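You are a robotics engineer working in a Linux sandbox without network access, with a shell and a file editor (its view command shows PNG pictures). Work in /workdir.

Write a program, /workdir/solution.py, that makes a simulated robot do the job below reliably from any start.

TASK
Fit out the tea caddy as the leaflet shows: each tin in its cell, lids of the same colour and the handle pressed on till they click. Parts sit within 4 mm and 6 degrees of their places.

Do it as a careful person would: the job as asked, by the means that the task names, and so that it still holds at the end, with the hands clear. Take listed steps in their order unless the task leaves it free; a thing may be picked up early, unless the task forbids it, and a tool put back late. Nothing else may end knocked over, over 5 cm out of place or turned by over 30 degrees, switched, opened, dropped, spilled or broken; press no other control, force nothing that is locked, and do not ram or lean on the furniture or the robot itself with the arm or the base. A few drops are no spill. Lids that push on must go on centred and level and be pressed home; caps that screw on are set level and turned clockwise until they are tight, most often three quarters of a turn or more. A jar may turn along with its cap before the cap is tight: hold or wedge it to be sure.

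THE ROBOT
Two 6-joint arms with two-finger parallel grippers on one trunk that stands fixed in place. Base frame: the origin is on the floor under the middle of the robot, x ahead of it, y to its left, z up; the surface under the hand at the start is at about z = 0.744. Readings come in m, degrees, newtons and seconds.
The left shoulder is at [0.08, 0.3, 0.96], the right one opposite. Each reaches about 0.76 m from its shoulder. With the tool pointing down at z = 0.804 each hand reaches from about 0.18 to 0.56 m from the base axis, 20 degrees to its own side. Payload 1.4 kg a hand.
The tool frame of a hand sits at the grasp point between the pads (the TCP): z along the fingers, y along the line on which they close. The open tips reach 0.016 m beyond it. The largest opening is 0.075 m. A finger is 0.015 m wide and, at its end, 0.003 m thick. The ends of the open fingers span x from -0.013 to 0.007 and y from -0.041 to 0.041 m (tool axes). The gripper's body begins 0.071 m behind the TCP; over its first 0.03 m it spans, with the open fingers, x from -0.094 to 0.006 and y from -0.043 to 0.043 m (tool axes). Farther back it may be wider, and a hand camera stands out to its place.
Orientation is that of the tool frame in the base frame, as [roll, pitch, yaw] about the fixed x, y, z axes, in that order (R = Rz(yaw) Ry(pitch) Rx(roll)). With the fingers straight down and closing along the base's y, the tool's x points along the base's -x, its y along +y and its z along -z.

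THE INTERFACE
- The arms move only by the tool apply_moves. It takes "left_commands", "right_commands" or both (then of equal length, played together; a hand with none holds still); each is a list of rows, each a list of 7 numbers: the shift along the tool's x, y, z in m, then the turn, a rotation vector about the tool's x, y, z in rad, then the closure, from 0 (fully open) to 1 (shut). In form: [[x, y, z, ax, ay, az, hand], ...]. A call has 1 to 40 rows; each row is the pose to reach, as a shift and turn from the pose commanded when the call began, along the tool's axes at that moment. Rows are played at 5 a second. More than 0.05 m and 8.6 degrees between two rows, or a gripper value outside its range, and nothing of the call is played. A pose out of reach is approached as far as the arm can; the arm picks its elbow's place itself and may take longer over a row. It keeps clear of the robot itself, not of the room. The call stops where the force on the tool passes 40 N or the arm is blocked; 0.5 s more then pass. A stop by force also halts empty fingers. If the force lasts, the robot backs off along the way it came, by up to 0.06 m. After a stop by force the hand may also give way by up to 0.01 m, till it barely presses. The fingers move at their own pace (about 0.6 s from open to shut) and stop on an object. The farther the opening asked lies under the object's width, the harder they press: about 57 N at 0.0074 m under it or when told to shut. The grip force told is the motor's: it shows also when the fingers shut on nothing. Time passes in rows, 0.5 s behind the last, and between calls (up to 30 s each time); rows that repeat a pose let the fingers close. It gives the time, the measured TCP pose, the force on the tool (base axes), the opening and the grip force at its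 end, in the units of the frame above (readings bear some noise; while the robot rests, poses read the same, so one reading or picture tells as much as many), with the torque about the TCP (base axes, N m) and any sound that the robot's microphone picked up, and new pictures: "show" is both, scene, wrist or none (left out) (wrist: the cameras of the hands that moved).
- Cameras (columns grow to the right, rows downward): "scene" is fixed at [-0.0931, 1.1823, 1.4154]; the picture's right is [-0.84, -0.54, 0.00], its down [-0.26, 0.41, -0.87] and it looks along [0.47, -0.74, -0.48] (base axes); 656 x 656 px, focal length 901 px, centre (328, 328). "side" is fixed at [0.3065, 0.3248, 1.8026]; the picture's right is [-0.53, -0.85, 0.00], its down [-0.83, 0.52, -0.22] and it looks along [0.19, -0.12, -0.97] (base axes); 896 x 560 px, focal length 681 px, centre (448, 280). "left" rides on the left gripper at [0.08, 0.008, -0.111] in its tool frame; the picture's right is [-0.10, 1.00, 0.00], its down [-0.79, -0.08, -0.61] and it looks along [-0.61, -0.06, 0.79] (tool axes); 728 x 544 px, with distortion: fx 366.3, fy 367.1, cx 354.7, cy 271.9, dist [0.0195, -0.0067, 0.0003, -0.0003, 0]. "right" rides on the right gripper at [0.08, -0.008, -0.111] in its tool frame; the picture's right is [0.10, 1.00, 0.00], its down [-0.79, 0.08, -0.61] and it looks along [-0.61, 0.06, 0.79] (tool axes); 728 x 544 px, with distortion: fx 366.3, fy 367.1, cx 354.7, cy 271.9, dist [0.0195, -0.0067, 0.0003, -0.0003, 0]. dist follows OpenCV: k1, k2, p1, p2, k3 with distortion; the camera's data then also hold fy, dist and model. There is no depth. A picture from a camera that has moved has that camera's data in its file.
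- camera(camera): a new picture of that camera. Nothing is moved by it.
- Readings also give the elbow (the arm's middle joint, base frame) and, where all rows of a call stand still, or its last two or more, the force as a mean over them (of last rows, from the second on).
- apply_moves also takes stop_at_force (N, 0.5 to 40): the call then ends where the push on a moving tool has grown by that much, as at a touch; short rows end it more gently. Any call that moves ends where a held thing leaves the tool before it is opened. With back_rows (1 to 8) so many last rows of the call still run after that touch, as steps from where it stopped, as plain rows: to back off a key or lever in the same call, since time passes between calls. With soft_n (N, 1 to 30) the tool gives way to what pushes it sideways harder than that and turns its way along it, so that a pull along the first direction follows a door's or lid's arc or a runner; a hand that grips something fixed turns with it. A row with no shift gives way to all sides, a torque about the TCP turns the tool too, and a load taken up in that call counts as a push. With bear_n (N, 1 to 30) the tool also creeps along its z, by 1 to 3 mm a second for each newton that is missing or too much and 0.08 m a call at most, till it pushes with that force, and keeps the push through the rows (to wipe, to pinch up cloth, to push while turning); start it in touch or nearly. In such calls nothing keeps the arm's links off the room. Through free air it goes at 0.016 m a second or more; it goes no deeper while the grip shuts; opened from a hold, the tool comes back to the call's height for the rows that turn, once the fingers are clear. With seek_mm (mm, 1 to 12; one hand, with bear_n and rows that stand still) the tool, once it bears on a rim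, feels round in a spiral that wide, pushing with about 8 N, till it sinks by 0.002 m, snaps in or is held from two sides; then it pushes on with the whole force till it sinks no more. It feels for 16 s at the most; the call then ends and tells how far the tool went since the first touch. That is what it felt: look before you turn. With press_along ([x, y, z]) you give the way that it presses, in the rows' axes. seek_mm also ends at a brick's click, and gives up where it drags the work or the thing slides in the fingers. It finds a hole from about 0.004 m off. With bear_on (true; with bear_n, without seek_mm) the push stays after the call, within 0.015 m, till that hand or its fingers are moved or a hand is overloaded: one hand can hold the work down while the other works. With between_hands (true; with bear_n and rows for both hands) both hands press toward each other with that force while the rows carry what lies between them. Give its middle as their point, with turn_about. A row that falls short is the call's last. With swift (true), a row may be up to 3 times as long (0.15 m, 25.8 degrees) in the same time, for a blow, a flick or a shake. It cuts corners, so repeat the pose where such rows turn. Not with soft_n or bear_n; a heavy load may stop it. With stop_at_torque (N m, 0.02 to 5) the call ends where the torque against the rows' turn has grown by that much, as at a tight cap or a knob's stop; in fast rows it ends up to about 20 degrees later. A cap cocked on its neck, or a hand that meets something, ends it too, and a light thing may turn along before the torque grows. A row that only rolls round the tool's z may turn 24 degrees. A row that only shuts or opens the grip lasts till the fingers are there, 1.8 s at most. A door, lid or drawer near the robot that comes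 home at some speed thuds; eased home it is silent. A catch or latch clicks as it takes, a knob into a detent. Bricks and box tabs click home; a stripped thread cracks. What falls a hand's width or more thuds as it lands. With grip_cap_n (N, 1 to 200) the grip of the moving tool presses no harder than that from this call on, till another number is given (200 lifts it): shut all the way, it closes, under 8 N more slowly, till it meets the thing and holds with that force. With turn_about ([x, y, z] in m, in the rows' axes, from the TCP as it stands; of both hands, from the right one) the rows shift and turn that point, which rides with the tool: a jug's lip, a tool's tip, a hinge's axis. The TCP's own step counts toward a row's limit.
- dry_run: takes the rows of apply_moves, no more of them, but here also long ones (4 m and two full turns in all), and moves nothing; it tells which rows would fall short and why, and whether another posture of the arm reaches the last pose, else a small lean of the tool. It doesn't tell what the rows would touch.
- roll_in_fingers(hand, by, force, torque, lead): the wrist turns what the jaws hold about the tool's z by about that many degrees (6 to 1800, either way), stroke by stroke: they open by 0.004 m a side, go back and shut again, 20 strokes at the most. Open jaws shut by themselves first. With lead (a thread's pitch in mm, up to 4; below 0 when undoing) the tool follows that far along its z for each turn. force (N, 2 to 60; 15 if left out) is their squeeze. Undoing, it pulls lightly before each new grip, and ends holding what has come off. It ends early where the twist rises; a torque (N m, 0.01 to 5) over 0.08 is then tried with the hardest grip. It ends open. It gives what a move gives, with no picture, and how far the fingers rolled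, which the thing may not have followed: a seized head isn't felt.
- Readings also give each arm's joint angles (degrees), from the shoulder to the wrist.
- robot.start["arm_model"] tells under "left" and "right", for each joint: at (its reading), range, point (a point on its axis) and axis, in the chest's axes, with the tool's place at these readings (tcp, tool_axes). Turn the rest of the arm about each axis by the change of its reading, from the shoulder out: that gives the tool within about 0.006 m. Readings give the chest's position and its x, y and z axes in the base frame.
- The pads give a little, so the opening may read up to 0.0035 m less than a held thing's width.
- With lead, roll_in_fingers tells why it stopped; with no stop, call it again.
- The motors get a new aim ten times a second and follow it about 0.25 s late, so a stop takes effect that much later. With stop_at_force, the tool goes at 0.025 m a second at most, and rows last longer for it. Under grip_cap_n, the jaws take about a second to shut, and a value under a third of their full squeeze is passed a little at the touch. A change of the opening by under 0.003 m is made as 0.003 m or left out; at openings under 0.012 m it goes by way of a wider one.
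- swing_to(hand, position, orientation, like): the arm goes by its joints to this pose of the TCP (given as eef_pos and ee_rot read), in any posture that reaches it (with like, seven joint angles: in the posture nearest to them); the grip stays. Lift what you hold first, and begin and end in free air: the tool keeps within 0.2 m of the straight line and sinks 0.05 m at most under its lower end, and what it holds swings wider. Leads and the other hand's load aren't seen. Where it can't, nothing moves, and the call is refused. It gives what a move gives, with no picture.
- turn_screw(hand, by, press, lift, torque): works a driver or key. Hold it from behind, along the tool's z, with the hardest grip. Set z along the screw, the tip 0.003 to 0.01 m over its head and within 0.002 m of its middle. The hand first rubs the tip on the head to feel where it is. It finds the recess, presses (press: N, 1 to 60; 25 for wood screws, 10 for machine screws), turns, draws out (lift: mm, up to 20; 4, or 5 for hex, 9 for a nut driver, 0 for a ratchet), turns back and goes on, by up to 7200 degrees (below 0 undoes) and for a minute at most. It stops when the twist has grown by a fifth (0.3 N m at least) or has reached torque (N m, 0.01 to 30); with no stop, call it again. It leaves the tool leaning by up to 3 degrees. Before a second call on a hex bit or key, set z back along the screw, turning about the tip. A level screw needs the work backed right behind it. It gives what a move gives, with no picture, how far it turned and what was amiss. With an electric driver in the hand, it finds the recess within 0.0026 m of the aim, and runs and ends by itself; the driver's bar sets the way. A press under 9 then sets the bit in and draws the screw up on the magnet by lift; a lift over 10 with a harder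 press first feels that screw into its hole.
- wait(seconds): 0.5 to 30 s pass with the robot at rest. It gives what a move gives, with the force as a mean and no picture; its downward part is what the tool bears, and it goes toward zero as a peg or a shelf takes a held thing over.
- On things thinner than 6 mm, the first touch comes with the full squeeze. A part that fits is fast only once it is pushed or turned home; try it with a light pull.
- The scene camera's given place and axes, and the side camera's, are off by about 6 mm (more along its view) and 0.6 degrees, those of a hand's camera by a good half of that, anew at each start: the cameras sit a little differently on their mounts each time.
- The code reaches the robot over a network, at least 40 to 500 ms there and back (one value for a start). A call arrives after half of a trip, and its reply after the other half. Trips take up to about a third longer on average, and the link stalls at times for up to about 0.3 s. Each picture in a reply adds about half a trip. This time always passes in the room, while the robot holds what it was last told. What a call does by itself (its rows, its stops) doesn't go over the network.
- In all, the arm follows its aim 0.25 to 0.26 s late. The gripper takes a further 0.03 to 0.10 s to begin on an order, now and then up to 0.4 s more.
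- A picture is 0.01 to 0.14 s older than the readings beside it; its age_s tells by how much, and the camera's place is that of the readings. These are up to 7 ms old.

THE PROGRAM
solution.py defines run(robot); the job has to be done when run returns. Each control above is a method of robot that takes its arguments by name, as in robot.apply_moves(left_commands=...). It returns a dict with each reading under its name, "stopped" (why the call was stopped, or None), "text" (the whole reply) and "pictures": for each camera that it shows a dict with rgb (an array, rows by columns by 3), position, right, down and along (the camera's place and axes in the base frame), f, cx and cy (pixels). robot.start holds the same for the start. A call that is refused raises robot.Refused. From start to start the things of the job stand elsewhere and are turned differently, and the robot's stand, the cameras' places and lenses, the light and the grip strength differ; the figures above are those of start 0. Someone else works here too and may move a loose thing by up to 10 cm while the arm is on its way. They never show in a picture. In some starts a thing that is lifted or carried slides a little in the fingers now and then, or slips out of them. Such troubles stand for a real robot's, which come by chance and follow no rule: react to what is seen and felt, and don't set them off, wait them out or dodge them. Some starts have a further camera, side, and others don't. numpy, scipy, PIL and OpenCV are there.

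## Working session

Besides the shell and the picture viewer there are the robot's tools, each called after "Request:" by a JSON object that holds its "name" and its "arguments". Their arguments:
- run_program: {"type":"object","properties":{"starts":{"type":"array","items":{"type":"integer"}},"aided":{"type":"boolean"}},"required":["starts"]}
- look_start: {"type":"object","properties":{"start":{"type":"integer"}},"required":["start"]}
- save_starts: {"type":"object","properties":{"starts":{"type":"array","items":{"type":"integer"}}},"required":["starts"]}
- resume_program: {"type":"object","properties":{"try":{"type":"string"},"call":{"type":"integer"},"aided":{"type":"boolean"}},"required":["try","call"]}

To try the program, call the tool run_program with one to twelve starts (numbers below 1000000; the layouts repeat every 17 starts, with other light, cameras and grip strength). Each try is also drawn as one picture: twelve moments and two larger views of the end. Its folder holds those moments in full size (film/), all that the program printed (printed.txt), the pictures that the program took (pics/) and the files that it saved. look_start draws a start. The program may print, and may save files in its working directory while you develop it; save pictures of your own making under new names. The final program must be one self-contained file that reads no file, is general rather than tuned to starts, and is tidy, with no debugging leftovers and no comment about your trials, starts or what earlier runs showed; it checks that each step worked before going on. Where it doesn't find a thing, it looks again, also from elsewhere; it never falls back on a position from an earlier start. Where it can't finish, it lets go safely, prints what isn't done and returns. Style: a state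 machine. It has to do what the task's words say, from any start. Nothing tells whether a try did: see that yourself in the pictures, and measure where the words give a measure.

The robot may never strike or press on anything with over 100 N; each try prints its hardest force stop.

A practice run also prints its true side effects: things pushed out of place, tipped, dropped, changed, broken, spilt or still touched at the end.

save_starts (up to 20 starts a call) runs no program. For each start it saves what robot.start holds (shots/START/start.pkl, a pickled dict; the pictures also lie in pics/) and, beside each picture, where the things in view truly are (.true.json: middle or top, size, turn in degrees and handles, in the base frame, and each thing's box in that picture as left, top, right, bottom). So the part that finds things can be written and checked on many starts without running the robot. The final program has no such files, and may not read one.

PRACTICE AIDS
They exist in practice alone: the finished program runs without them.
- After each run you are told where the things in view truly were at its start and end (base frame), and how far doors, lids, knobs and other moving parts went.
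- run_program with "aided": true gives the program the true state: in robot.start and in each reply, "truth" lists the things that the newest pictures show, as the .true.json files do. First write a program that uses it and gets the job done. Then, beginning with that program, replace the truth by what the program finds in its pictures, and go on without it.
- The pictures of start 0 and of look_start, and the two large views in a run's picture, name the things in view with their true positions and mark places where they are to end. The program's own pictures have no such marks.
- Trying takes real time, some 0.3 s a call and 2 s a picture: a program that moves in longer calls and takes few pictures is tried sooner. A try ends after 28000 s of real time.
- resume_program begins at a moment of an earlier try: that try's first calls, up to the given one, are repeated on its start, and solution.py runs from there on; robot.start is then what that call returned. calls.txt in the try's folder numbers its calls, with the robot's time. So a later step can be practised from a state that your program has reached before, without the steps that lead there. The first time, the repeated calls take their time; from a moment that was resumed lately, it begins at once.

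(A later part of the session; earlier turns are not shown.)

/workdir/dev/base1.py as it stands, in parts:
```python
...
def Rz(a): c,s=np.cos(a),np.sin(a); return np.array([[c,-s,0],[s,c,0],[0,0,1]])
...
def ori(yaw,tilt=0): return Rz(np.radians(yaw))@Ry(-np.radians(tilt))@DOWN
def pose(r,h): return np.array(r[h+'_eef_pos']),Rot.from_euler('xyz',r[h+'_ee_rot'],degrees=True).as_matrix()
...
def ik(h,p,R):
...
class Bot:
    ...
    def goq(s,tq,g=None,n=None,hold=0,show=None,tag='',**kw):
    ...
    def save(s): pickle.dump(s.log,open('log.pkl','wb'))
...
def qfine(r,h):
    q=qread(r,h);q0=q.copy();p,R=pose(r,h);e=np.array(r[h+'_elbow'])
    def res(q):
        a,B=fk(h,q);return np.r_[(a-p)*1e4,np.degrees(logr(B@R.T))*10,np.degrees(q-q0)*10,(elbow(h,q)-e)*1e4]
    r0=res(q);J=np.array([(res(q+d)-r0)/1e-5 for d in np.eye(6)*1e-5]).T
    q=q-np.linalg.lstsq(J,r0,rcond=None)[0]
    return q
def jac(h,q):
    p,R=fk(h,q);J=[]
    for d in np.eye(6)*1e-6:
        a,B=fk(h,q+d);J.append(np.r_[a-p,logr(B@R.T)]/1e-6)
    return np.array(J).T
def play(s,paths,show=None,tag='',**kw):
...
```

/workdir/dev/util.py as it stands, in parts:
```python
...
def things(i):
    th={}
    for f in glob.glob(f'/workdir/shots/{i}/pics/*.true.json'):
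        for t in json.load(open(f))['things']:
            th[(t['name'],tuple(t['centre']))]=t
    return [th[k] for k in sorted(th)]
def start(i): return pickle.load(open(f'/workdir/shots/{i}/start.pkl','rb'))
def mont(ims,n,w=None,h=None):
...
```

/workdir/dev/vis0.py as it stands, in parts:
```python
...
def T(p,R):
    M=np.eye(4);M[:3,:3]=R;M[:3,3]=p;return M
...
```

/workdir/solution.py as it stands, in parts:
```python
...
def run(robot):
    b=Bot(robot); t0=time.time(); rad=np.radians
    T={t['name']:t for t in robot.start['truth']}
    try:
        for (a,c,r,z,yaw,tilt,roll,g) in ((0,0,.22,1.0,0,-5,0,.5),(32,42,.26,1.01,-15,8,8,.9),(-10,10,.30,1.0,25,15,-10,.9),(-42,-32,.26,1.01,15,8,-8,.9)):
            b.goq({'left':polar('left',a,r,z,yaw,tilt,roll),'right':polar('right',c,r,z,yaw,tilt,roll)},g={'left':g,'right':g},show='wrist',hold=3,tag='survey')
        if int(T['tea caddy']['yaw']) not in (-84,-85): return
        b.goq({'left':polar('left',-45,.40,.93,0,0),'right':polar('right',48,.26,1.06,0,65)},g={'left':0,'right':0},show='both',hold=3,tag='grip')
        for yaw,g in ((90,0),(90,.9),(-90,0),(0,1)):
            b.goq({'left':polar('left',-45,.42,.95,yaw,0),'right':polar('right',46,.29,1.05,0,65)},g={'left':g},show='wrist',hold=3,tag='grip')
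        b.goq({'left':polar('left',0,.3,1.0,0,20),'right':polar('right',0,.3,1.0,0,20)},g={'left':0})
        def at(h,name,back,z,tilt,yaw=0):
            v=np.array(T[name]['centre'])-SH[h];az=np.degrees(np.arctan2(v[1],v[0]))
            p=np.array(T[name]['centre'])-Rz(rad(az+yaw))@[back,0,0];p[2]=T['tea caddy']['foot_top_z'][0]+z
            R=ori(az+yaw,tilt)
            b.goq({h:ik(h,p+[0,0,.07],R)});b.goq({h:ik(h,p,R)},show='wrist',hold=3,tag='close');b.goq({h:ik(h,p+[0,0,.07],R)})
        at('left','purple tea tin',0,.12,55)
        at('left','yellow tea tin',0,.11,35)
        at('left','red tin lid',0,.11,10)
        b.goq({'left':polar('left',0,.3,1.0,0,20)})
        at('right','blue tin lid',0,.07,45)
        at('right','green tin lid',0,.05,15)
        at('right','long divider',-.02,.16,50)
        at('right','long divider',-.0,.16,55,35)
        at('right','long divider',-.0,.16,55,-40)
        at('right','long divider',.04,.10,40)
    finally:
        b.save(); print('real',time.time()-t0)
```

View /workdir/v/a.png

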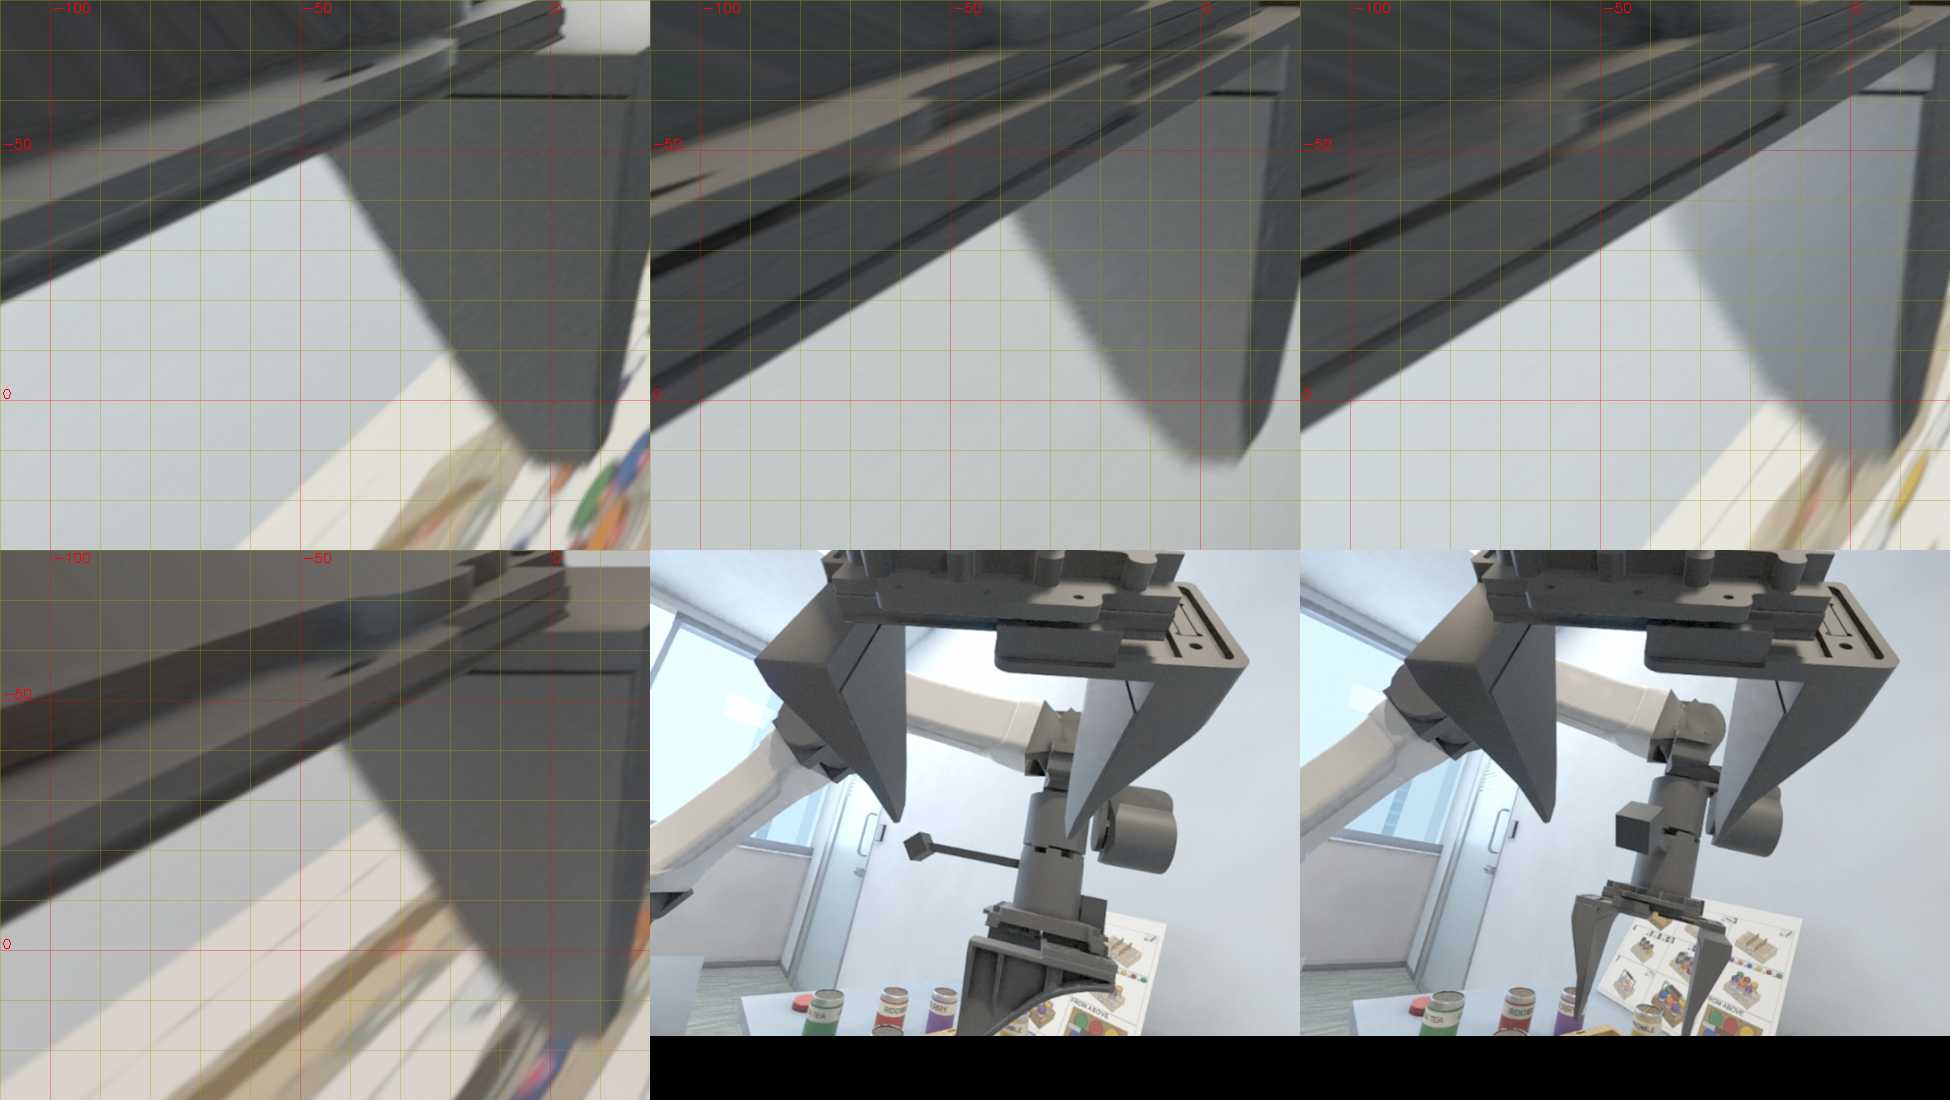

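```bash
cd /workdir && cat > /tmp/k.py <<'E'
import sys; sys.path.insert(0,'/workdir/dev')
from util import *
from vis0 import *
for st in (0,4,9,12):
    L=pickle.load(open(f'runs/004_start{st}/log.pkl','rb'))
    for h in ('left','right'):
        E=[];Tq=[]
        for tag,qc,r in L:
            if h+'_eef_pos' not in r or h+'_mean force' not in r: continue
            q=qfine(r,h); J=jac(h,q); w=np.r_[r[h+'_mean force'],r[h+'_torque']]
            E.append(q-qc[h]);Tq.append(J.T@w)
        E=np.array(E);Tq=np.array(Tq)
        if len(E)<5: continue
        o=[]
        for j in range(6):
            A=np.c_[E[:,j],np.ones(len(E))];c=np.linalg.lstsq(A,Tq[:,j],rcond=None)[0];o.append((c[0],c[1],np.std(A@c-Tq[:,j]),np.std(Tq[:,j])))
        print(st,h,len(E));print(np.round(np.array(o).T,2))
print(L[10][2]['text'])
E
python3 /tmp/k.py
```

```text
time_s: 13.9
left_eef_pos: [0.5313, 0.1553, 0.8793]
left_ee_rot: [-179.7, 17.4, 163.9]
left_contact_force: [1.8, -1.3, 0.1]
left_torque: [0.01, 0.0, 0.05]
left_width: 0.0751
left_grasp_force: 0.0
left_joint angles: [17.0, 46.6, 0.0, 61.6, 54.5, 90.0, 0.8]
left_elbow: [0.263, 0.2381, 1.1409]
right_eef_pos: [0.4728, -0.2038, 0.9035]
right_ee_rot: [179.8, 8.9, -110.9]
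right_contact_force: [-1.2, -2.1, -1.4]
right_torque: [-0.01, 0.0, 0.01]
right_width: 0.0751
right_grasp_force: 0.0
right_joint angles: [15.0, 36.5, 0.0, 72.8, 65.7, 82.7, -53.7]
right_elbow: [0.231, -0.2539, 1.172]
left joints allow a turn about the tool's z of: [120.0, -120.0]
right joints allow a turn about the tool's z of: [180.0, -60.0]
chest position: [-0.0001, -0.0, 0.9598]
chest axes: [[1.0, 0.0, 0.0], [0.0, 1.0, 0.0], [0.0, 0.0, 1.0]]
```

```bash
cd /workdir && sed -i "s/ or h+'_mean force' not in r//; s/r\[h+'_mean force'\]/r[h+'_contact_force']/" /tmp/k.py && sed -i '$d' /tmp/k.py && echo "print({k for _,_,r in L for k in r})" >> /tmp/k.py && python3 /tmp/k.py
```

```text
0 left 32
[[ 43.58 -28.15  97.32  34.01   0.25   6.74]
 [  0.07   0.28  -0.74  -0.28  -0.01   0.  ]
 [  0.25   0.58   0.95   0.78   0.11   0.04]
 [  0.27   0.6    1.08   0.8    0.11   0.04]]
0 right 32
[[ 42.26 -25.36 124.44  20.1    3.63  12.68]
 [  0.02   0.3   -0.75  -0.21   0.01  -0.03]
 [  0.23   0.53   0.82   0.77   0.07   0.1 ]
 [  0.24   0.55   1.07   0.77   0.08   0.12]]
4 left 111
[[ 26.51 -62.87 153.19  93.25   4.31   3.02]
 [  0.02  -0.13  -0.28  -0.14  -0.01  -0.  ]
 [  0.21   0.29   0.38   0.31   0.08   0.03]
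 [  0.21   0.32   0.53   0.38   0.08   0.03]]
4 right 111
[[ 15.5  -49.16 148.7  103.13  -7.55  13.37]
 [ -0.06   0.02   0.01   0.01   0.03  -0.  ]
 [  0.21   0.3    0.43   0.32   0.09   0.06]
 [  0.21   0.32   0.54   0.38   0.09   0.07]]
9 left 32
[[ 33.03 -23.34  28.79 -11.26  -5.62   3.96]
 [ -0.17   1.01   2.87   2.68   0.05  -0.07]
 [  0.23   0.46   0.76   0.61   0.08   0.03]
 [  0.24   0.48   0.79   0.62   0.08   0.04]]
9 right 32
[[-26.34 -19.57  63.17 -36.1   -0.24   4.05]
 [ -0.57   0.93   1.94   1.89   0.06   0.32]
 [  0.2    0.42   0.58   0.45   0.08   0.08]
 [  0.21   0.43   0.72   0.5    0.08   0.08]]
12 left 147
[[ 49.02   9.68 150.87  22.4    6.07   5.56]
 [  0.01   0.05  -0.03   0.03  -0.01   0.  ]
 [  0.25   0.75   1.02   0.95   0.1    0.04]
 [  0.29   0.76   1.21   0.96   0.1    0.05]]
12 right 147
[[ 40.95   8.51 108.33  26.49   6.19  10.04]
 [ -0.04   0.2    0.33   0.2    0.01   0.02]
 [  0.2    0.6    0.74   0.77   0.1    0.12]
 [  0.24   0.61   1.04   0.78   0.11   0.13]]
{'left_eef_pos', 'right_joint angles', 'text', 'right_torque', 'right_grasp_force', 'truth', 'time_s', 'left_grasp_force', 'pictures', 'left_ee_rot', 'right_contact_force', 'left_width', 'right_ee_rot', 'left_elbow', 'left_contact_force', 'right_width', 'right_eef_pos', "left joints allow a turn about the tool's z of", 'left_joint angles', 'stopped', "right joints allow a turn about the tool's z of", 'chest position', 'right_elbow', 'chest axes', 'left_torque'}
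```

```bash
cd /workdir && cat > /tmp/k.py <<'E'
import sys; sys.path.insert(0,'/workdir/dev')
from util import *
from vis0 import *
L=pickle.load(open(f'runs/005_start9/log.pkl','rb'))
h='right'
for tag,qc,r in L[:4]+L[19:]:
    q=qfine(r,h); J=jac(h,q); w=np.r_[r.get(h+'_mean force',r[h+'_contact_force']),r[h+'_torque']]
    print(np.round(np.degrees(q-qc[h]),2),np.round(J.T@w,2),w)
E
python3 /tmp/k.py
```

```text
[-0.23  0.66  1.28 -0.72  0.26 -0.62] [-0.19  0.7   0.63 -0.4   0.21 -0.12] [ 0.01 -1.2  -4.07 -0.01 -0.11  0.07]
[ 0.17 -0.21  1.61  0.72 -0.64 -0.19] [-0.12  0.7   1.67  0.9  -0.03 -0.16] [-2.22 -3.14 -3.4   0.    0.12  0.09]
[ 0.71 -0.79  1.11  0.42  0.89  1.16] [ 0.4   0.55  1.8   1.33 -0.1   0.22] [-5.11  0.67 -2.28 -0.07  0.12 -0.06]
[ 0.33  1.26 -0.24 -0.68 -0.47 -0.6 ] [-0.01  0.09 -0.88 -1.01 -0.   -0.18] [ 2.86 -2.26 -0.17 -0.04 -0.12  0.1 ]
[ 0.37 -0.75  1.04 -0.75  0.53  0.66] [ 0.24  0.77  2.25  1.38 -0.14  0.13] [-5.4   1.1  -3.8  -0.02 -0.08 -0.09]
[-0.4   0.72 -0.82  2.06 -0.31  0.08] [-0.21 -0.65 -1.8  -0.94  0.09 -0.02] [ 4.3   0.5   1.3  -0.02  0.11  0.  ]
[-0.28 -0.8  -0.51  1.05 -0.23  0.17] [-0.18 -1.22 -1.08 -0.45  0.03  0.02] [ 0.23 -0.48  3.99  0.03  0.14  0.01]
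[-0.37  0.95  1.11 -2.09 -0.32  0.09] [-0.2   1.18  1.09  0.34  0.07 -0.03] [ 0.7  -0.5  -4.    0.05 -0.09  0.03]
[-0.25 -1.62  1.71 -1.7  -0.03 -0.36] [-0.23  1.97  4.02  3.36  0.09 -0.09] [-11.3   -8.2   -1.7    0.03  -0.07   0.07]
[-0.38 -1.56 -0.17  0.56 -0.3  -0.33] [-0.36 -1.16 -0.58  0.05  0.11 -0.11] [ 0.39 -0.79  2.63 -0.04  0.08  0.08]
[-0.12  1.59  2.09 -2.36 -0.16 -0.38] [ 0.27  1.4   0.66 -0.13 -0.1  -0.03] [ 0.1   0.6  -3.2   0.05 -0.05  0.05]
[-0.1   2.62 -1.66  2.36 -0.11  0.5 ] [ 0.1  -0.72 -2.24 -1.83 -0.1   0.1 ] [ 8.6   2.4   1.4   0.08  0.15 -0.01]
[ 0.05 -0.41 -1.22  1.78  0.11  0.51] [-0.1  -1.39 -1.62 -0.86 -0.    0.03] [3.07 0.62 2.34 0.02 0.1  0.  ]
[-0.08  2.2   0.78 -1.2   0.04  0.41] [ 0.09  2.7   1.7   0.48 -0.01  0.04] [ 0.7   0.4  -4.9   0.03 -0.1  -0.04]
[ 0.33  2.24 -0.95 -0.92  1.67  1.34] [-0.68 -0.1  -2.28 -2.07  0.58 -0.28] [10.7   1.7   0.1   0.   -0.06 -0.1 ]
[ 0.18 -1.05 -1.35  1.62  0.61  0.37] [-0.02 -1.65 -1.2  -0.37 -0.07  0.11] [ 0.48  0.25  3.28 -0.06  0.17 -0.09]
[ 0.13  2.19  0.67 -1.2   0.57  0.33] [ 1.23  2.19  1.46  0.43 -0.05  0.05] [-0.1   2.3  -4.1  -0.02 -0.07 -0.07]
[-0.39 -0.43  1.01 -1.2  -1.56 -1.6 ] [-1.39  0.9   2.    1.49  0.41 -0.3 ] [-5.8  -4.2  -1.9   0.05 -0.02  0.12]
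[-0.38 -1.71  0.25  0.2  -0.9  -0.69] [-0.14 -1.53 -1.08 -0.3   0.13 -0.12] [ 0.53 -0.28  3.07 -0.02  0.17  0.09]
[-0.4   1.31  1.69 -2.36 -0.82 -0.76] [-0.78  2.21  1.57  0.53 -0.09 -0.05] [ 0.2  -1.5  -4.1   0.05 -0.03  0.08]
[ 0.33  1.95 -0.63  1.19  1.19  1.12] [ 0.24 -0.62 -3.04 -2.36 -0.05  0.13] [10.8   3.5   0.1  -0.03  0.11 -0.12]
[ 0.34 -1.53 -0.28  1.03  0.91  0.51] [ 0.37 -1.53 -1.03 -0.27 -0.06  0.12] [-0.19  0.9   3.24 -0.05  0.13 -0.12]
[ 0.11  1.33  1.77 -2.46  0.59  0.4 ] [ 0.34  1.82  1.24  0.34 -0.09  0.11] [-0.1   0.8  -3.7   0.03 -0.07 -0.09]
```

```bash
cd /workdir && cat > dev/lay.py <<'E'
import sys; sys.path.insert(0,'/workdir/dev')
from util import *
C={'green':(0,160,0),'red':(0,0,220),'yellow':(0,210,230),'blue':(220,60,0),'orange':(0,130,255),'purple':(160,0,130)}
ims=[]
for i in range(17):
    s=380;im=np.full((340,470,3),255,np.uint8)
    P=lambda p:(int(270-p[1]*s),int(335-p[0]*s))
    for y in(.3,-.3):
        for r in(.01,.5,.6,.7): cv2.circle(im,P((.06,y)),int(r*s),(200,200,200),1)
    for t in things(i):
        c=np.array(t['centre']);n=t['name'];w=n.split()[0]
        if w in C: cv2.circle(im,P(c),int(.026*s),C[w],-1 if 'tea tin' in n else 2)
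        else:
            a=np.radians(t['yaw']);u=np.array([np.cos(a),np.sin(a)]);v=np.array([-u[1],u[0]]);L,W=t['size'][:2]
            cv2.polylines(im,[np.array([P(c[:2]+u*L/2*a+v*W/2*b) for a,b in((1,1),(1,-1),(-1,-1),(-1,1))])],True,(0,70,120),2 if 'caddy' in n else 1)
            if n=='tea caddy': cv2.circle(im,P(c[:2]-v*W/2),4,(0,128,0),-1)
    cv2.putText(im,str(i),(5,25),0,.9,(0,0,0),2);im[:,-1]=0;im[-1]=0;ims.append(im)
cv2.imwrite('/workdir/v/lay.png',mont(ims,4))
E
python3 dev/lay.py
```

```text
(no output)
```

View /workdir/v/lay.png

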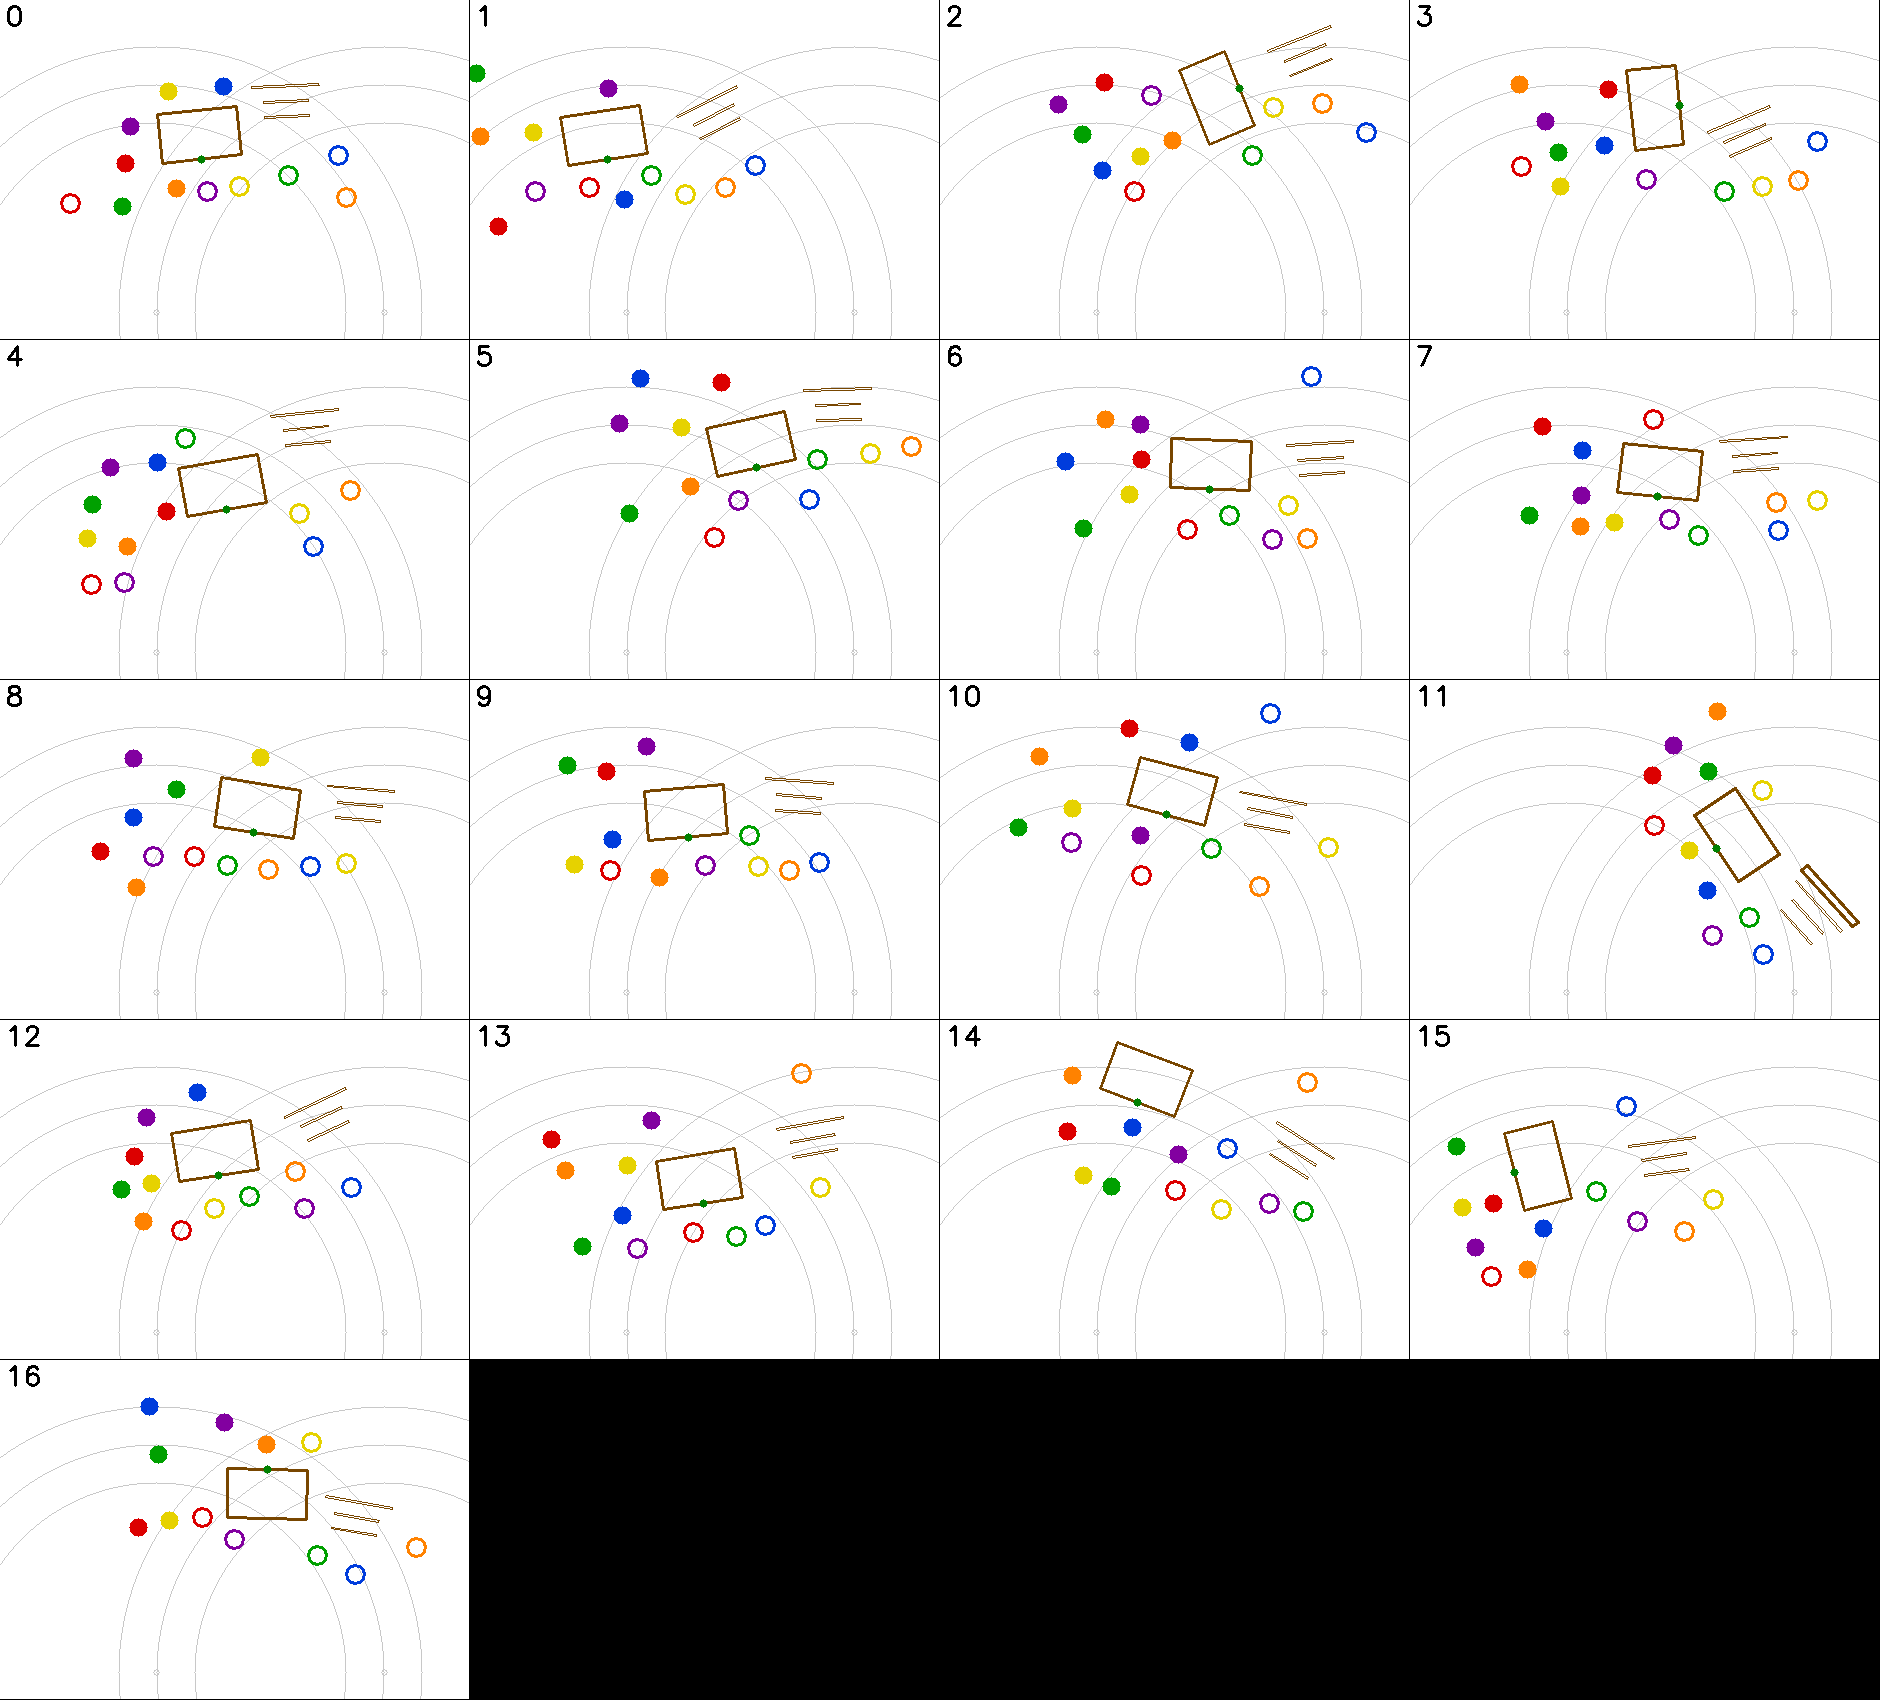

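```bash
cd /workdir && cp dev/base1.py solution.py && cat >> solution.py <<'E'
DB=np.radians([.45,1.6,1.0,.85,.8,.9])
def run(robot):
    b=Bot(robot); rad=np.radians
    TT=robot.start['truth'];T={t['name']:t for t in TT};z0=T['tea caddy']['foot_top_z'][0]
    def line(h,p,R=None,step=.01,tag='',show=None,hold=1,**kw):
        p0,R0=b.cmd[h];R=R0 if R is None else R;n=max(1,int(np.ceil(np.linalg.norm(p-p0)/step)))
        Q=[ik(h,p0+(p-p0)*k/n,R) for k in range(1,n+1)]
        return b.play({h:Q+[Q[-1]]*hold},tag=tag,show=show,**kw)
    def dith(h,tag):
        q=b.q[h];Q=[]
        for k,a in enumerate((1.6,1.3,1.1,.9,.7,.5)): Q+=[q+DB*a*(-1)**k]*2
        r=b.play({h:Q+[q]*2},tag=tag);e=pose(r,h)[0]-b.cmd[h][0]
        b.cmd[h]=(b.cmd[h][0]+e*(np.abs(e)>.002),b.cmd[h][1]);b.q[h]=ik(h,*b.cmd[h])
    try:
        if T['tea caddy']['centre'][0]>.6:
            h='right';P=np.array([.48,-.2,z0]);up=np.array([0,0,1.])
            b.goq({h:ik(h,P+up*.08,ori(15,15))},g={h:1.});dith(h,'d0')
            for z in (.03,.02,.01,0,-.01,-.02,-.03,-.02,-.01,0,.01,.02,.03):
                r=line(h,P+up*z,hold=3,tag='press')
                if r['stopped']: break
            line(h,b.cmd[h][0]+up*.04);dith(h,'d1')
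            p=b.cmd[h][0];r=line(h,P-up*.03,step=.004,stop_at_force=8,tag='stop');b.cmd[h]=(pose(r,h)[0],b.cmd[h][1]);b.q[h]=ik(h,*b.cmd[h])
            line(h,b.cmd[h][0],hold=3,tag='still')
            line(h,b.cmd[h][0]+up*.04);dith(h,'d2')
            line(h,b.cmd[h][0]-up*.04)
            r=line(h,b.cmd[h][0],hold=5,bear_n=15,tag='bear');b.cmd[h]=(pose(r,h)[0],b.cmd[h][1]);b.q[h]=ik(h,*b.cmd[h])
            line(h,b.cmd[h][0],hold=3,tag='still')
            line(h,b.cmd[h][0]+up*.04);dith(h,'d3')
            line(h,b.cmd[h][0]-up*.04)
            r=line(h,b.cmd[h][0],hold=5,bear_n=10,seek_mm=3,press_along=[float(v) for v in b.cmd[h][1].T@-up],tag='seek');b.cmd[h]=(pose(r,h)[0],b.cmd[h][1]);b.q[h]=ik(h,*b.cmd[h])
            line(h,b.cmd[h][0],hold=3,tag='still')
            line(h,b.cmd[h][0]+up*.04);dith(h,'d4')
            b.goq({h:ik(h,P+[.05,0,.12],ori(15,80))});dith(h,'d5')
            for z in (.10,.09,.08,.07,.06,.05,.04):
                r=line(h,P+[.05,0,z],hold=3,tag='cam')
                if r['stopped'] or r['right_contact_force'][2]>20: break
            line(h,b.cmd[h][0],hold=1,show='both');line(h,b.cmd[h][0]+up*.08)
        else:
            h='right';up=np.array([0,0,1.])
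            sd=min((t for t in TT if t['name']=='short divider'),key=lambda t:t['centre'][0]);yaw=(sd['yaw']%180)-90
            n=Rz(rad(yaw))[:,0];P=np.array([*sd['centre'][:2],z0])
            b.goq({h:ik(h,P-n*.03+up*.10,ori(yaw,40))},g={h:0.});line(h,P+n*.005+up*.085);dith(h,'d0');line(h,b.cmd[h][0],show='both')
            line(h,P+n*.005+up*.04,step=.004,show='both',tag='hook')
            line(h,P-n*.10+up*.04,step=.004,show='both',tag='pull')
            line(h,P-n*.12+up*.15,show='both')
            b.goq({h:ik(h,np.array([.3,-.3,1.]),ori(0,10))})
            h='left';c=T['tea caddy'];yaw=(c['yaw']%180)-90
            n=Rz(rad(yaw))[:,0];P=np.array([*c['centre'][:2],z0])
            b.goq({h:ik(h,P+up*.12,ori(yaw,30))},g={h:0.});dith(h,'d0');line(h,b.cmd[h][0],show='both')
            line(h,P-n*.02+up*.035,step=.004,show='both',tag='hook')
            line(h,P-n*.15+up*.035,step=.004,show='both',tag='pull')
            line(h,P-n*.13+up*.15,show='both')
    finally:
        b.save()
E
```

```text
(no output)
```

Request:
{"name": "run_program", "arguments": {"starts": [2,4], "aided": true}}

```text
start 2: the program crashed; ended at 6 s after 2 calls; force stops 0; side effects: none; picture: runs/006_start2/film.png
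truly, at the start (base frame, m): tea caddy middle [0.624, -0.019, 0.769], turned 22.0 degrees; long divider middle [0.779, -0.236, 0.771], turned -68.0 degrees; short divider middle [0.704, -0.266, 0.771], turned -68.0 degrees; short divider middle [0.742, -0.251, 0.771], turned -68.0 degrees; green tea tin middle [0.528, 0.336, 0.783], turned -81.0 degrees; red tea tin middle [0.664, 0.277, 0.783], turned 118.0 degrees; yellow tea tin middle [0.469, 0.184, 0.783], turned 83.0 degrees; blue tea tin middle [0.433, 0.282, 0.783], turned 109.0 degrees; orange tea tin middle [0.512, 0.1, 0.783], turned 161.0 degrees; purple tea tin middle [0.606, 0.398, 0.783], turned -33.0 degrees; green tin lid middle [0.472, -0.113, 0.754], turned 1.0 degrees; red tin lid middle [0.378, 0.198, 0.754], turned 15.0 degrees; yellow tin lid middle [0.599, -0.166, 0.754], turned -79.0 degrees; blue tin lid middle [0.532, -0.413, 0.754], turned -179.0 degrees; orange tin lid middle [0.608, -0.297, 0.754], turned -4.0 degrees; purple tin lid middle [0.631, 0.155, 0.754], turned 20.0 degrees
truly, at the end (base frame, m): tea caddy middle [0.624, -0.019, 0.769], turned 22.0 degrees; long divider middle [0.779, -0.236, 0.771], turned -68.0 degrees; short divider middle [0.704, -0.266, 0.771], turned -68.0 degrees; short divider middle [0.742, -0.251, 0.771], turned -68.0 degrees; green tea tin middle [0.528, 0.336, 0.783], turned -81.0 degrees; red tea tin middle [0.664, 0.277, 0.783], turned 118.0 degrees; yellow tea tin middle [0.469, 0.184, 0.783], turned 83.0 degrees; blue tea tin middle [0.433, 0.282, 0.783], turned 109.0 degrees; orange tea tin middle [0.512, 0.1, 0.783], turned 161.0 degrees; purple tea tin middle [0.606, 0.398, 0.783], turned -33.0 degrees; green tin lid middle [0.472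, -0.113, 0.754], turned 1.0 degrees; red tin lid middle [0.378, 0.198, 0.754], turned 15.0 degrees; yellow tin lid middle [0.599, -0.166, 0.754], turned -79.0 degrees; blue tin lid middle [0.532, -0.413, 0.754], turned -179.0 degrees; orange tin lid middle [0.608, -0.297, 0.754], turned -4.0 degrees; purple tin lid middle [0.631, 0.155, 0.754], turned 20.0 degrees
Traceback (most recent call last):
  File "solution.py", line 97, in run
    b.goq({h:ik(h,P+up*.08,ori(15,15))},g={h:1.});dith(h,'d0')
                                                  ~~~~^^^^^^^^
  File "solution.py", line 92, in dith
    r=b.play({h:Q+[q]*2},tag=tag);e=pose(r,h)[0]-b.cmd[h][0]
  File "solution.py", line 76, in play
    r=s.r.apply_moves(**kw);s.last=r
Refused: row 3 steps farther than a row can; nothing moved

start 4: the program crashed; ended at 9 s after 3 calls; force stops 0; side effects: none; picture: runs/006_start4/film.png
truly, at the start (base frame, m): tea caddy middle [0.498, 0.125, 0.762], turned -80.0 degrees; long divider middle [0.689, -0.091, 0.764], turned -84.0 degrees; short divider middle [0.609, -0.099, 0.764], turned -84.0 degrees; short divider middle [0.649, -0.095, 0.764], turned -84.0 degrees; green tea tin middle [0.45, 0.468, 0.775], turned 117.0 degrees; red tea tin middle [0.429, 0.272, 0.775], turned -7.0 degrees; yellow tea tin middle [0.358, 0.481, 0.775], turned 75.0 degrees; blue tea tin middle [0.559, 0.297, 0.775], turned 87.0 degrees; orange tea tin middle [0.338, 0.374, 0.775], turned -106.0 degrees; purple tea tin middle [0.546, 0.421, 0.775], turned -141.0 degrees; green tin lid middle [0.623, 0.223, 0.747], turned -57.0 degrees; red tin lid middle [0.237, 0.469, 0.747], turned -171.0 degrees; yellow tin lid middle [0.425, -0.077, 0.747], turned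 -23.0 degrees; blue tin lid middle [0.337, -0.114, 0.747], turned -34.0 degrees; orange tin lid middle [0.486, -0.213, 0.747], turned -107.0 degrees; purple tin lid middle [0.244, 0.383, 0.747], turned 91.0 degrees
truly, at the end (base frame, m): tea caddy middle [0.498, 0.125, 0.762], turned -80.0 degrees; long divider middle [0.689, -0.091, 0.764], turned -84.0 degrees; short divider middle [0.609, -0.099, 0.764], turned -84.0 degrees; short divider middle [0.649, -0.095, 0.764], turned -84.0 degrees; green tea tin middle [0.45, 0.468, 0.775], turned 117.0 degrees; red tea tin middle [0.429, 0.272, 0.775], turned -7.0 degrees; yellow tea tin middle [0.358, 0.481, 0.775], turned 75.0 degrees; blue tea tin middle [0.559, 0.297, 0.775], turned 87.0 degrees; orange tea tin middle [0.338, 0.374, 0.775], turned -106.0 degrees; purple tea tin middle [0.546, 0.421, 0.775], turned -141.0 degrees; green tin lid middle [0.623, 0.223, 0.747], turned -57.0 degrees; red tin lid middle [0.237, 0.469, 0.747], turned -171.0 degrees; yellow tin lid middle [0.425, -0.077, 0.747], turned -23.0 degrees; blue tin lid middle [0.337, -0.114, 0.747], turned -34.0 degrees; orange tin lid middle [0.486, -0.213, 0.747], turned -107.0 degrees; purple tin lid middle [0.244, 0.383, 0.747], turned 91.0 degrees
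Traceback (most recent call last):
  File "solution.py", line 122, in run
    b.goq({h:ik(h,P-n*.03+up*.10,ori(yaw,40))},g={h:0.});line(h,P+n*.005+up*.085);dith(h,'d0');line(h,b.cmd[h][0],show='both')
                                                                                  ~~~~^^^^^^^^
  File "solution.py", line 92, in dith
    r=b.play({h:Q+[q]*2},tag=tag);e=pose(r,h)[0]-b.cmd[h][0]
  File "solution.py", line 76, in play
    r=s.r.apply_moves(**kw);s.last=r
Refused: row 3 steps farther than a row can; nothing moved
```

```bash
cd /workdir && sed -i 's/DB=np.radians(\[.45,1.6,1.0,.85,.8,.9\])/DB=np.radians([.45,1.6,-1.0,-.85,.8,.9])/' solution.py && sed -i 's/P=np.array(\[.48,-.2,z0\])/P=np.array([.47,-.25,z0])/' solution.py
```

```text
(no output)
```

Request:
{"name": "run_program", "arguments": {"starts": [2,4], "aided": true}}

```text
start 2: the program ran to its end; ended at 122 s after 42 calls; force stops 0; side effects: none; picture: runs/007_start2/film.png
truly, at the start (base frame, m): tea caddy middle [0.624, -0.019, 0.769], turned 22.0 degrees; long divider middle [0.779, -0.236, 0.771], turned -68.0 degrees; short divider middle [0.704, -0.266, 0.771], turned -68.0 degrees; short divider middle [0.742, -0.251, 0.771], turned -68.0 degrees; green tea tin middle [0.528, 0.336, 0.783], turned -81.0 degrees; red tea tin middle [0.664, 0.277, 0.783], turned 118.0 degrees; yellow tea tin middle [0.469, 0.184, 0.783], turned 83.0 degrees; blue tea tin middle [0.433, 0.282, 0.783], turned 109.0 degrees; orange tea tin middle [0.512, 0.1, 0.783], turned 161.0 degrees; purple tea tin middle [0.606, 0.398, 0.783], turned -33.0 degrees; green tin lid middle [0.472, -0.113, 0.754], turned 1.0 degrees; red tin lid middle [0.378, 0.198, 0.754], turned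 15.0 degrees; yellow tin lid middle [0.599, -0.166, 0.754], turned -79.0 degrees; blue tin lid middle [0.532, -0.413, 0.754], turned -179.0 degrees; orange tin lid middle [0.608, -0.297, 0.754], turned -4.0 degrees; purple tin lid middle [0.631, 0.155, 0.754], turned 20.0 degrees
truly, at the end (base frame, m): tea caddy middle [0.624, -0.019, 0.769], turned 22.0 degrees; long divider middle [0.779, -0.236, 0.771], turned -68.0 degrees; short divider middle [0.704, -0.266, 0.771], turned -68.0 degrees; short divider middle [0.742, -0.251, 0.771], turned -68.0 degrees; green tea tin middle [0.528, 0.336, 0.783], turned -81.0 degrees; red tea tin middle [0.664, 0.277, 0.783], turned 118.0 degrees; yellow tea tin middle [0.469, 0.184, 0.783], turned 83.0 degrees; blue tea tin middle [0.433, 0.282, 0.783], turned 109.0 degrees; orange tea tin middle [0.512, 0.1, 0.783], turned 161.0 degrees; purple tea tin middle [0.606, 0.398, 0.783], turned -33.0 degrees; green tin lid middle [0.472, -0.113, 0.754], turned 1.0 degrees; red tin lid middle [0.378, 0.198, 0.754], turned 15.0 degrees; yellow tin lid middle [0.599, -0.166, 0.754], turned -79.0 degrees; blue tin lid middle [0.532, -0.413, 0.754], turned -179.0 degrees; orange tin lid middle [0.608, -0.297, 0.754], turned -4.0 degrees; purple tin lid middle [0.631, 0.155, 0.754], turned 20.0 degrees
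18 time_s: 45.9
left_eef_pos: [0.2525, 0.4785, 1.0237]
left_ee_rot: [179.0, -0.3, -179.3]
left_contact_force: [0.0, 0.4, 0.3]
left_torque: [0.0, 0.04, 0.0]
left_width: 0.075
left_grasp_force: 0.0
left_joint angles: [-36.6, 5.7, 0.0, 88.6, 85.3, 91.0, -35.9]
left_elbow: [0.097, 0.3281, 1.2231]
right_eef_pos: [0.4789, -0.2496, 0.7651]
right_ee_rot: [-179.7, 16.2, -164.9]
right_contact_force: [-0.1, 1.0, 1.0]
right_torque: [-0.07, 0.04, 0.05]
right_width: 0.0
right_grasp_force: 44.1
right_joint angles: [6.9, 41.4, 0.0, 98.8, 23.7, 88.0, -7.9]
right_elbow: [0.253, -0.277, 1.158]
right joints allow a turn about the tool's z of: [130.0, -110.0]
chest position: [-0.0001, -0.0001, 0.96]
chest axes: [[1.0, 0.0, 0.0001], [0.0, 1.0, -0.0001], [-0.0001, 0.0001, 1.0]]
stopped in row 21 (right hand): the force on the tool changed by as much as was asked; the commanded pose now lies on the row's line, as far along as the tool got

start 4: the program ran to its end; ended at 60 s after 14 calls; force stops 0; side effects: none; picture: runs/007_start4/film.png
truly, at the start (base frame, m): tea caddy middle [0.498, 0.125, 0.762], turned -80.0 degrees; long divider middle [0.689, -0.091, 0.764], turned -84.0 degrees; short divider middle [0.609, -0.099, 0.764], turned -84.0 degrees; short divider middle [0.649, -0.095, 0.764], turned -84.0 degrees; green tea tin middle [0.45, 0.468, 0.775], turned 117.0 degrees; red tea tin middle [0.429, 0.272, 0.775], turned -7.0 degrees; yellow tea tin middle [0.358, 0.481, 0.775], turned 75.0 degrees; blue tea tin middle [0.559, 0.297, 0.775], turned 87.0 degrees; orange tea tin middle [0.338, 0.374, 0.775], turned -106.0 degrees; purple tea tin middle [0.546, 0.421, 0.775], turned -141.0 degrees; green tin lid middle [0.623, 0.223, 0.747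], turned -57.0 degrees; red tin lid middle [0.237, 0.469, 0.747], turned -171.0 degrees; yellow tin lid middle [0.425, -0.077, 0.747], turned -23.0 degrees; blue tin lid middle [0.337, -0.114, 0.747], turned -34.0 degrees; orange tin lid middle [0.486, -0.213, 0.747], turned -107.0 degrees; purple tin lid middle [0.244, 0.383, 0.747], turned 91.0 degrees
truly, at the end (base frame, m): tea caddy middle [0.405, 0.106, 0.762], turned -79.0 degrees; long divider middle [0.647, -0.096, 0.764], turned -83.0 degrees; short divider middle [0.566, -0.106, 0.764], turned -83.0 degrees; short divider middle [0.607, -0.101, 0.764], turned -83.0 degrees; green tea tin middle [0.45, 0.468, 0.775], turned 117.0 degrees; red tea tin middle [0.429, 0.272, 0.775], turned -7.0 degrees; yellow tea tin middle [0.358, 0.481, 0.775], turned 75.0 degrees; blue tea tin middle [0.559, 0.297, 0.775], turned 87.0 degrees; orange tea tin middle [0.338, 0.374, 0.775], turned -106.0 degrees; purple tea tin middle [0.546, 0.421, 0.775], turned -141.0 degrees; green tin lid middle [0.623, 0.223, 0.747], turned -57.0 degrees; red tin lid middle [0.237, 0.469, 0.747], turned -171.0 degrees; yellow tin lid middle [0.425, -0.077, 0.747], turned -23.0 degrees; blue tin lid middle [0.337, -0.114, 0.747], turned -34.0 degrees; orange tin lid middle [0.486, -0.213, 0.747], turned -107.0 degrees; purple tin lid middle [0.244, 0.383, 0.747], turned 91.0 degrees
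```

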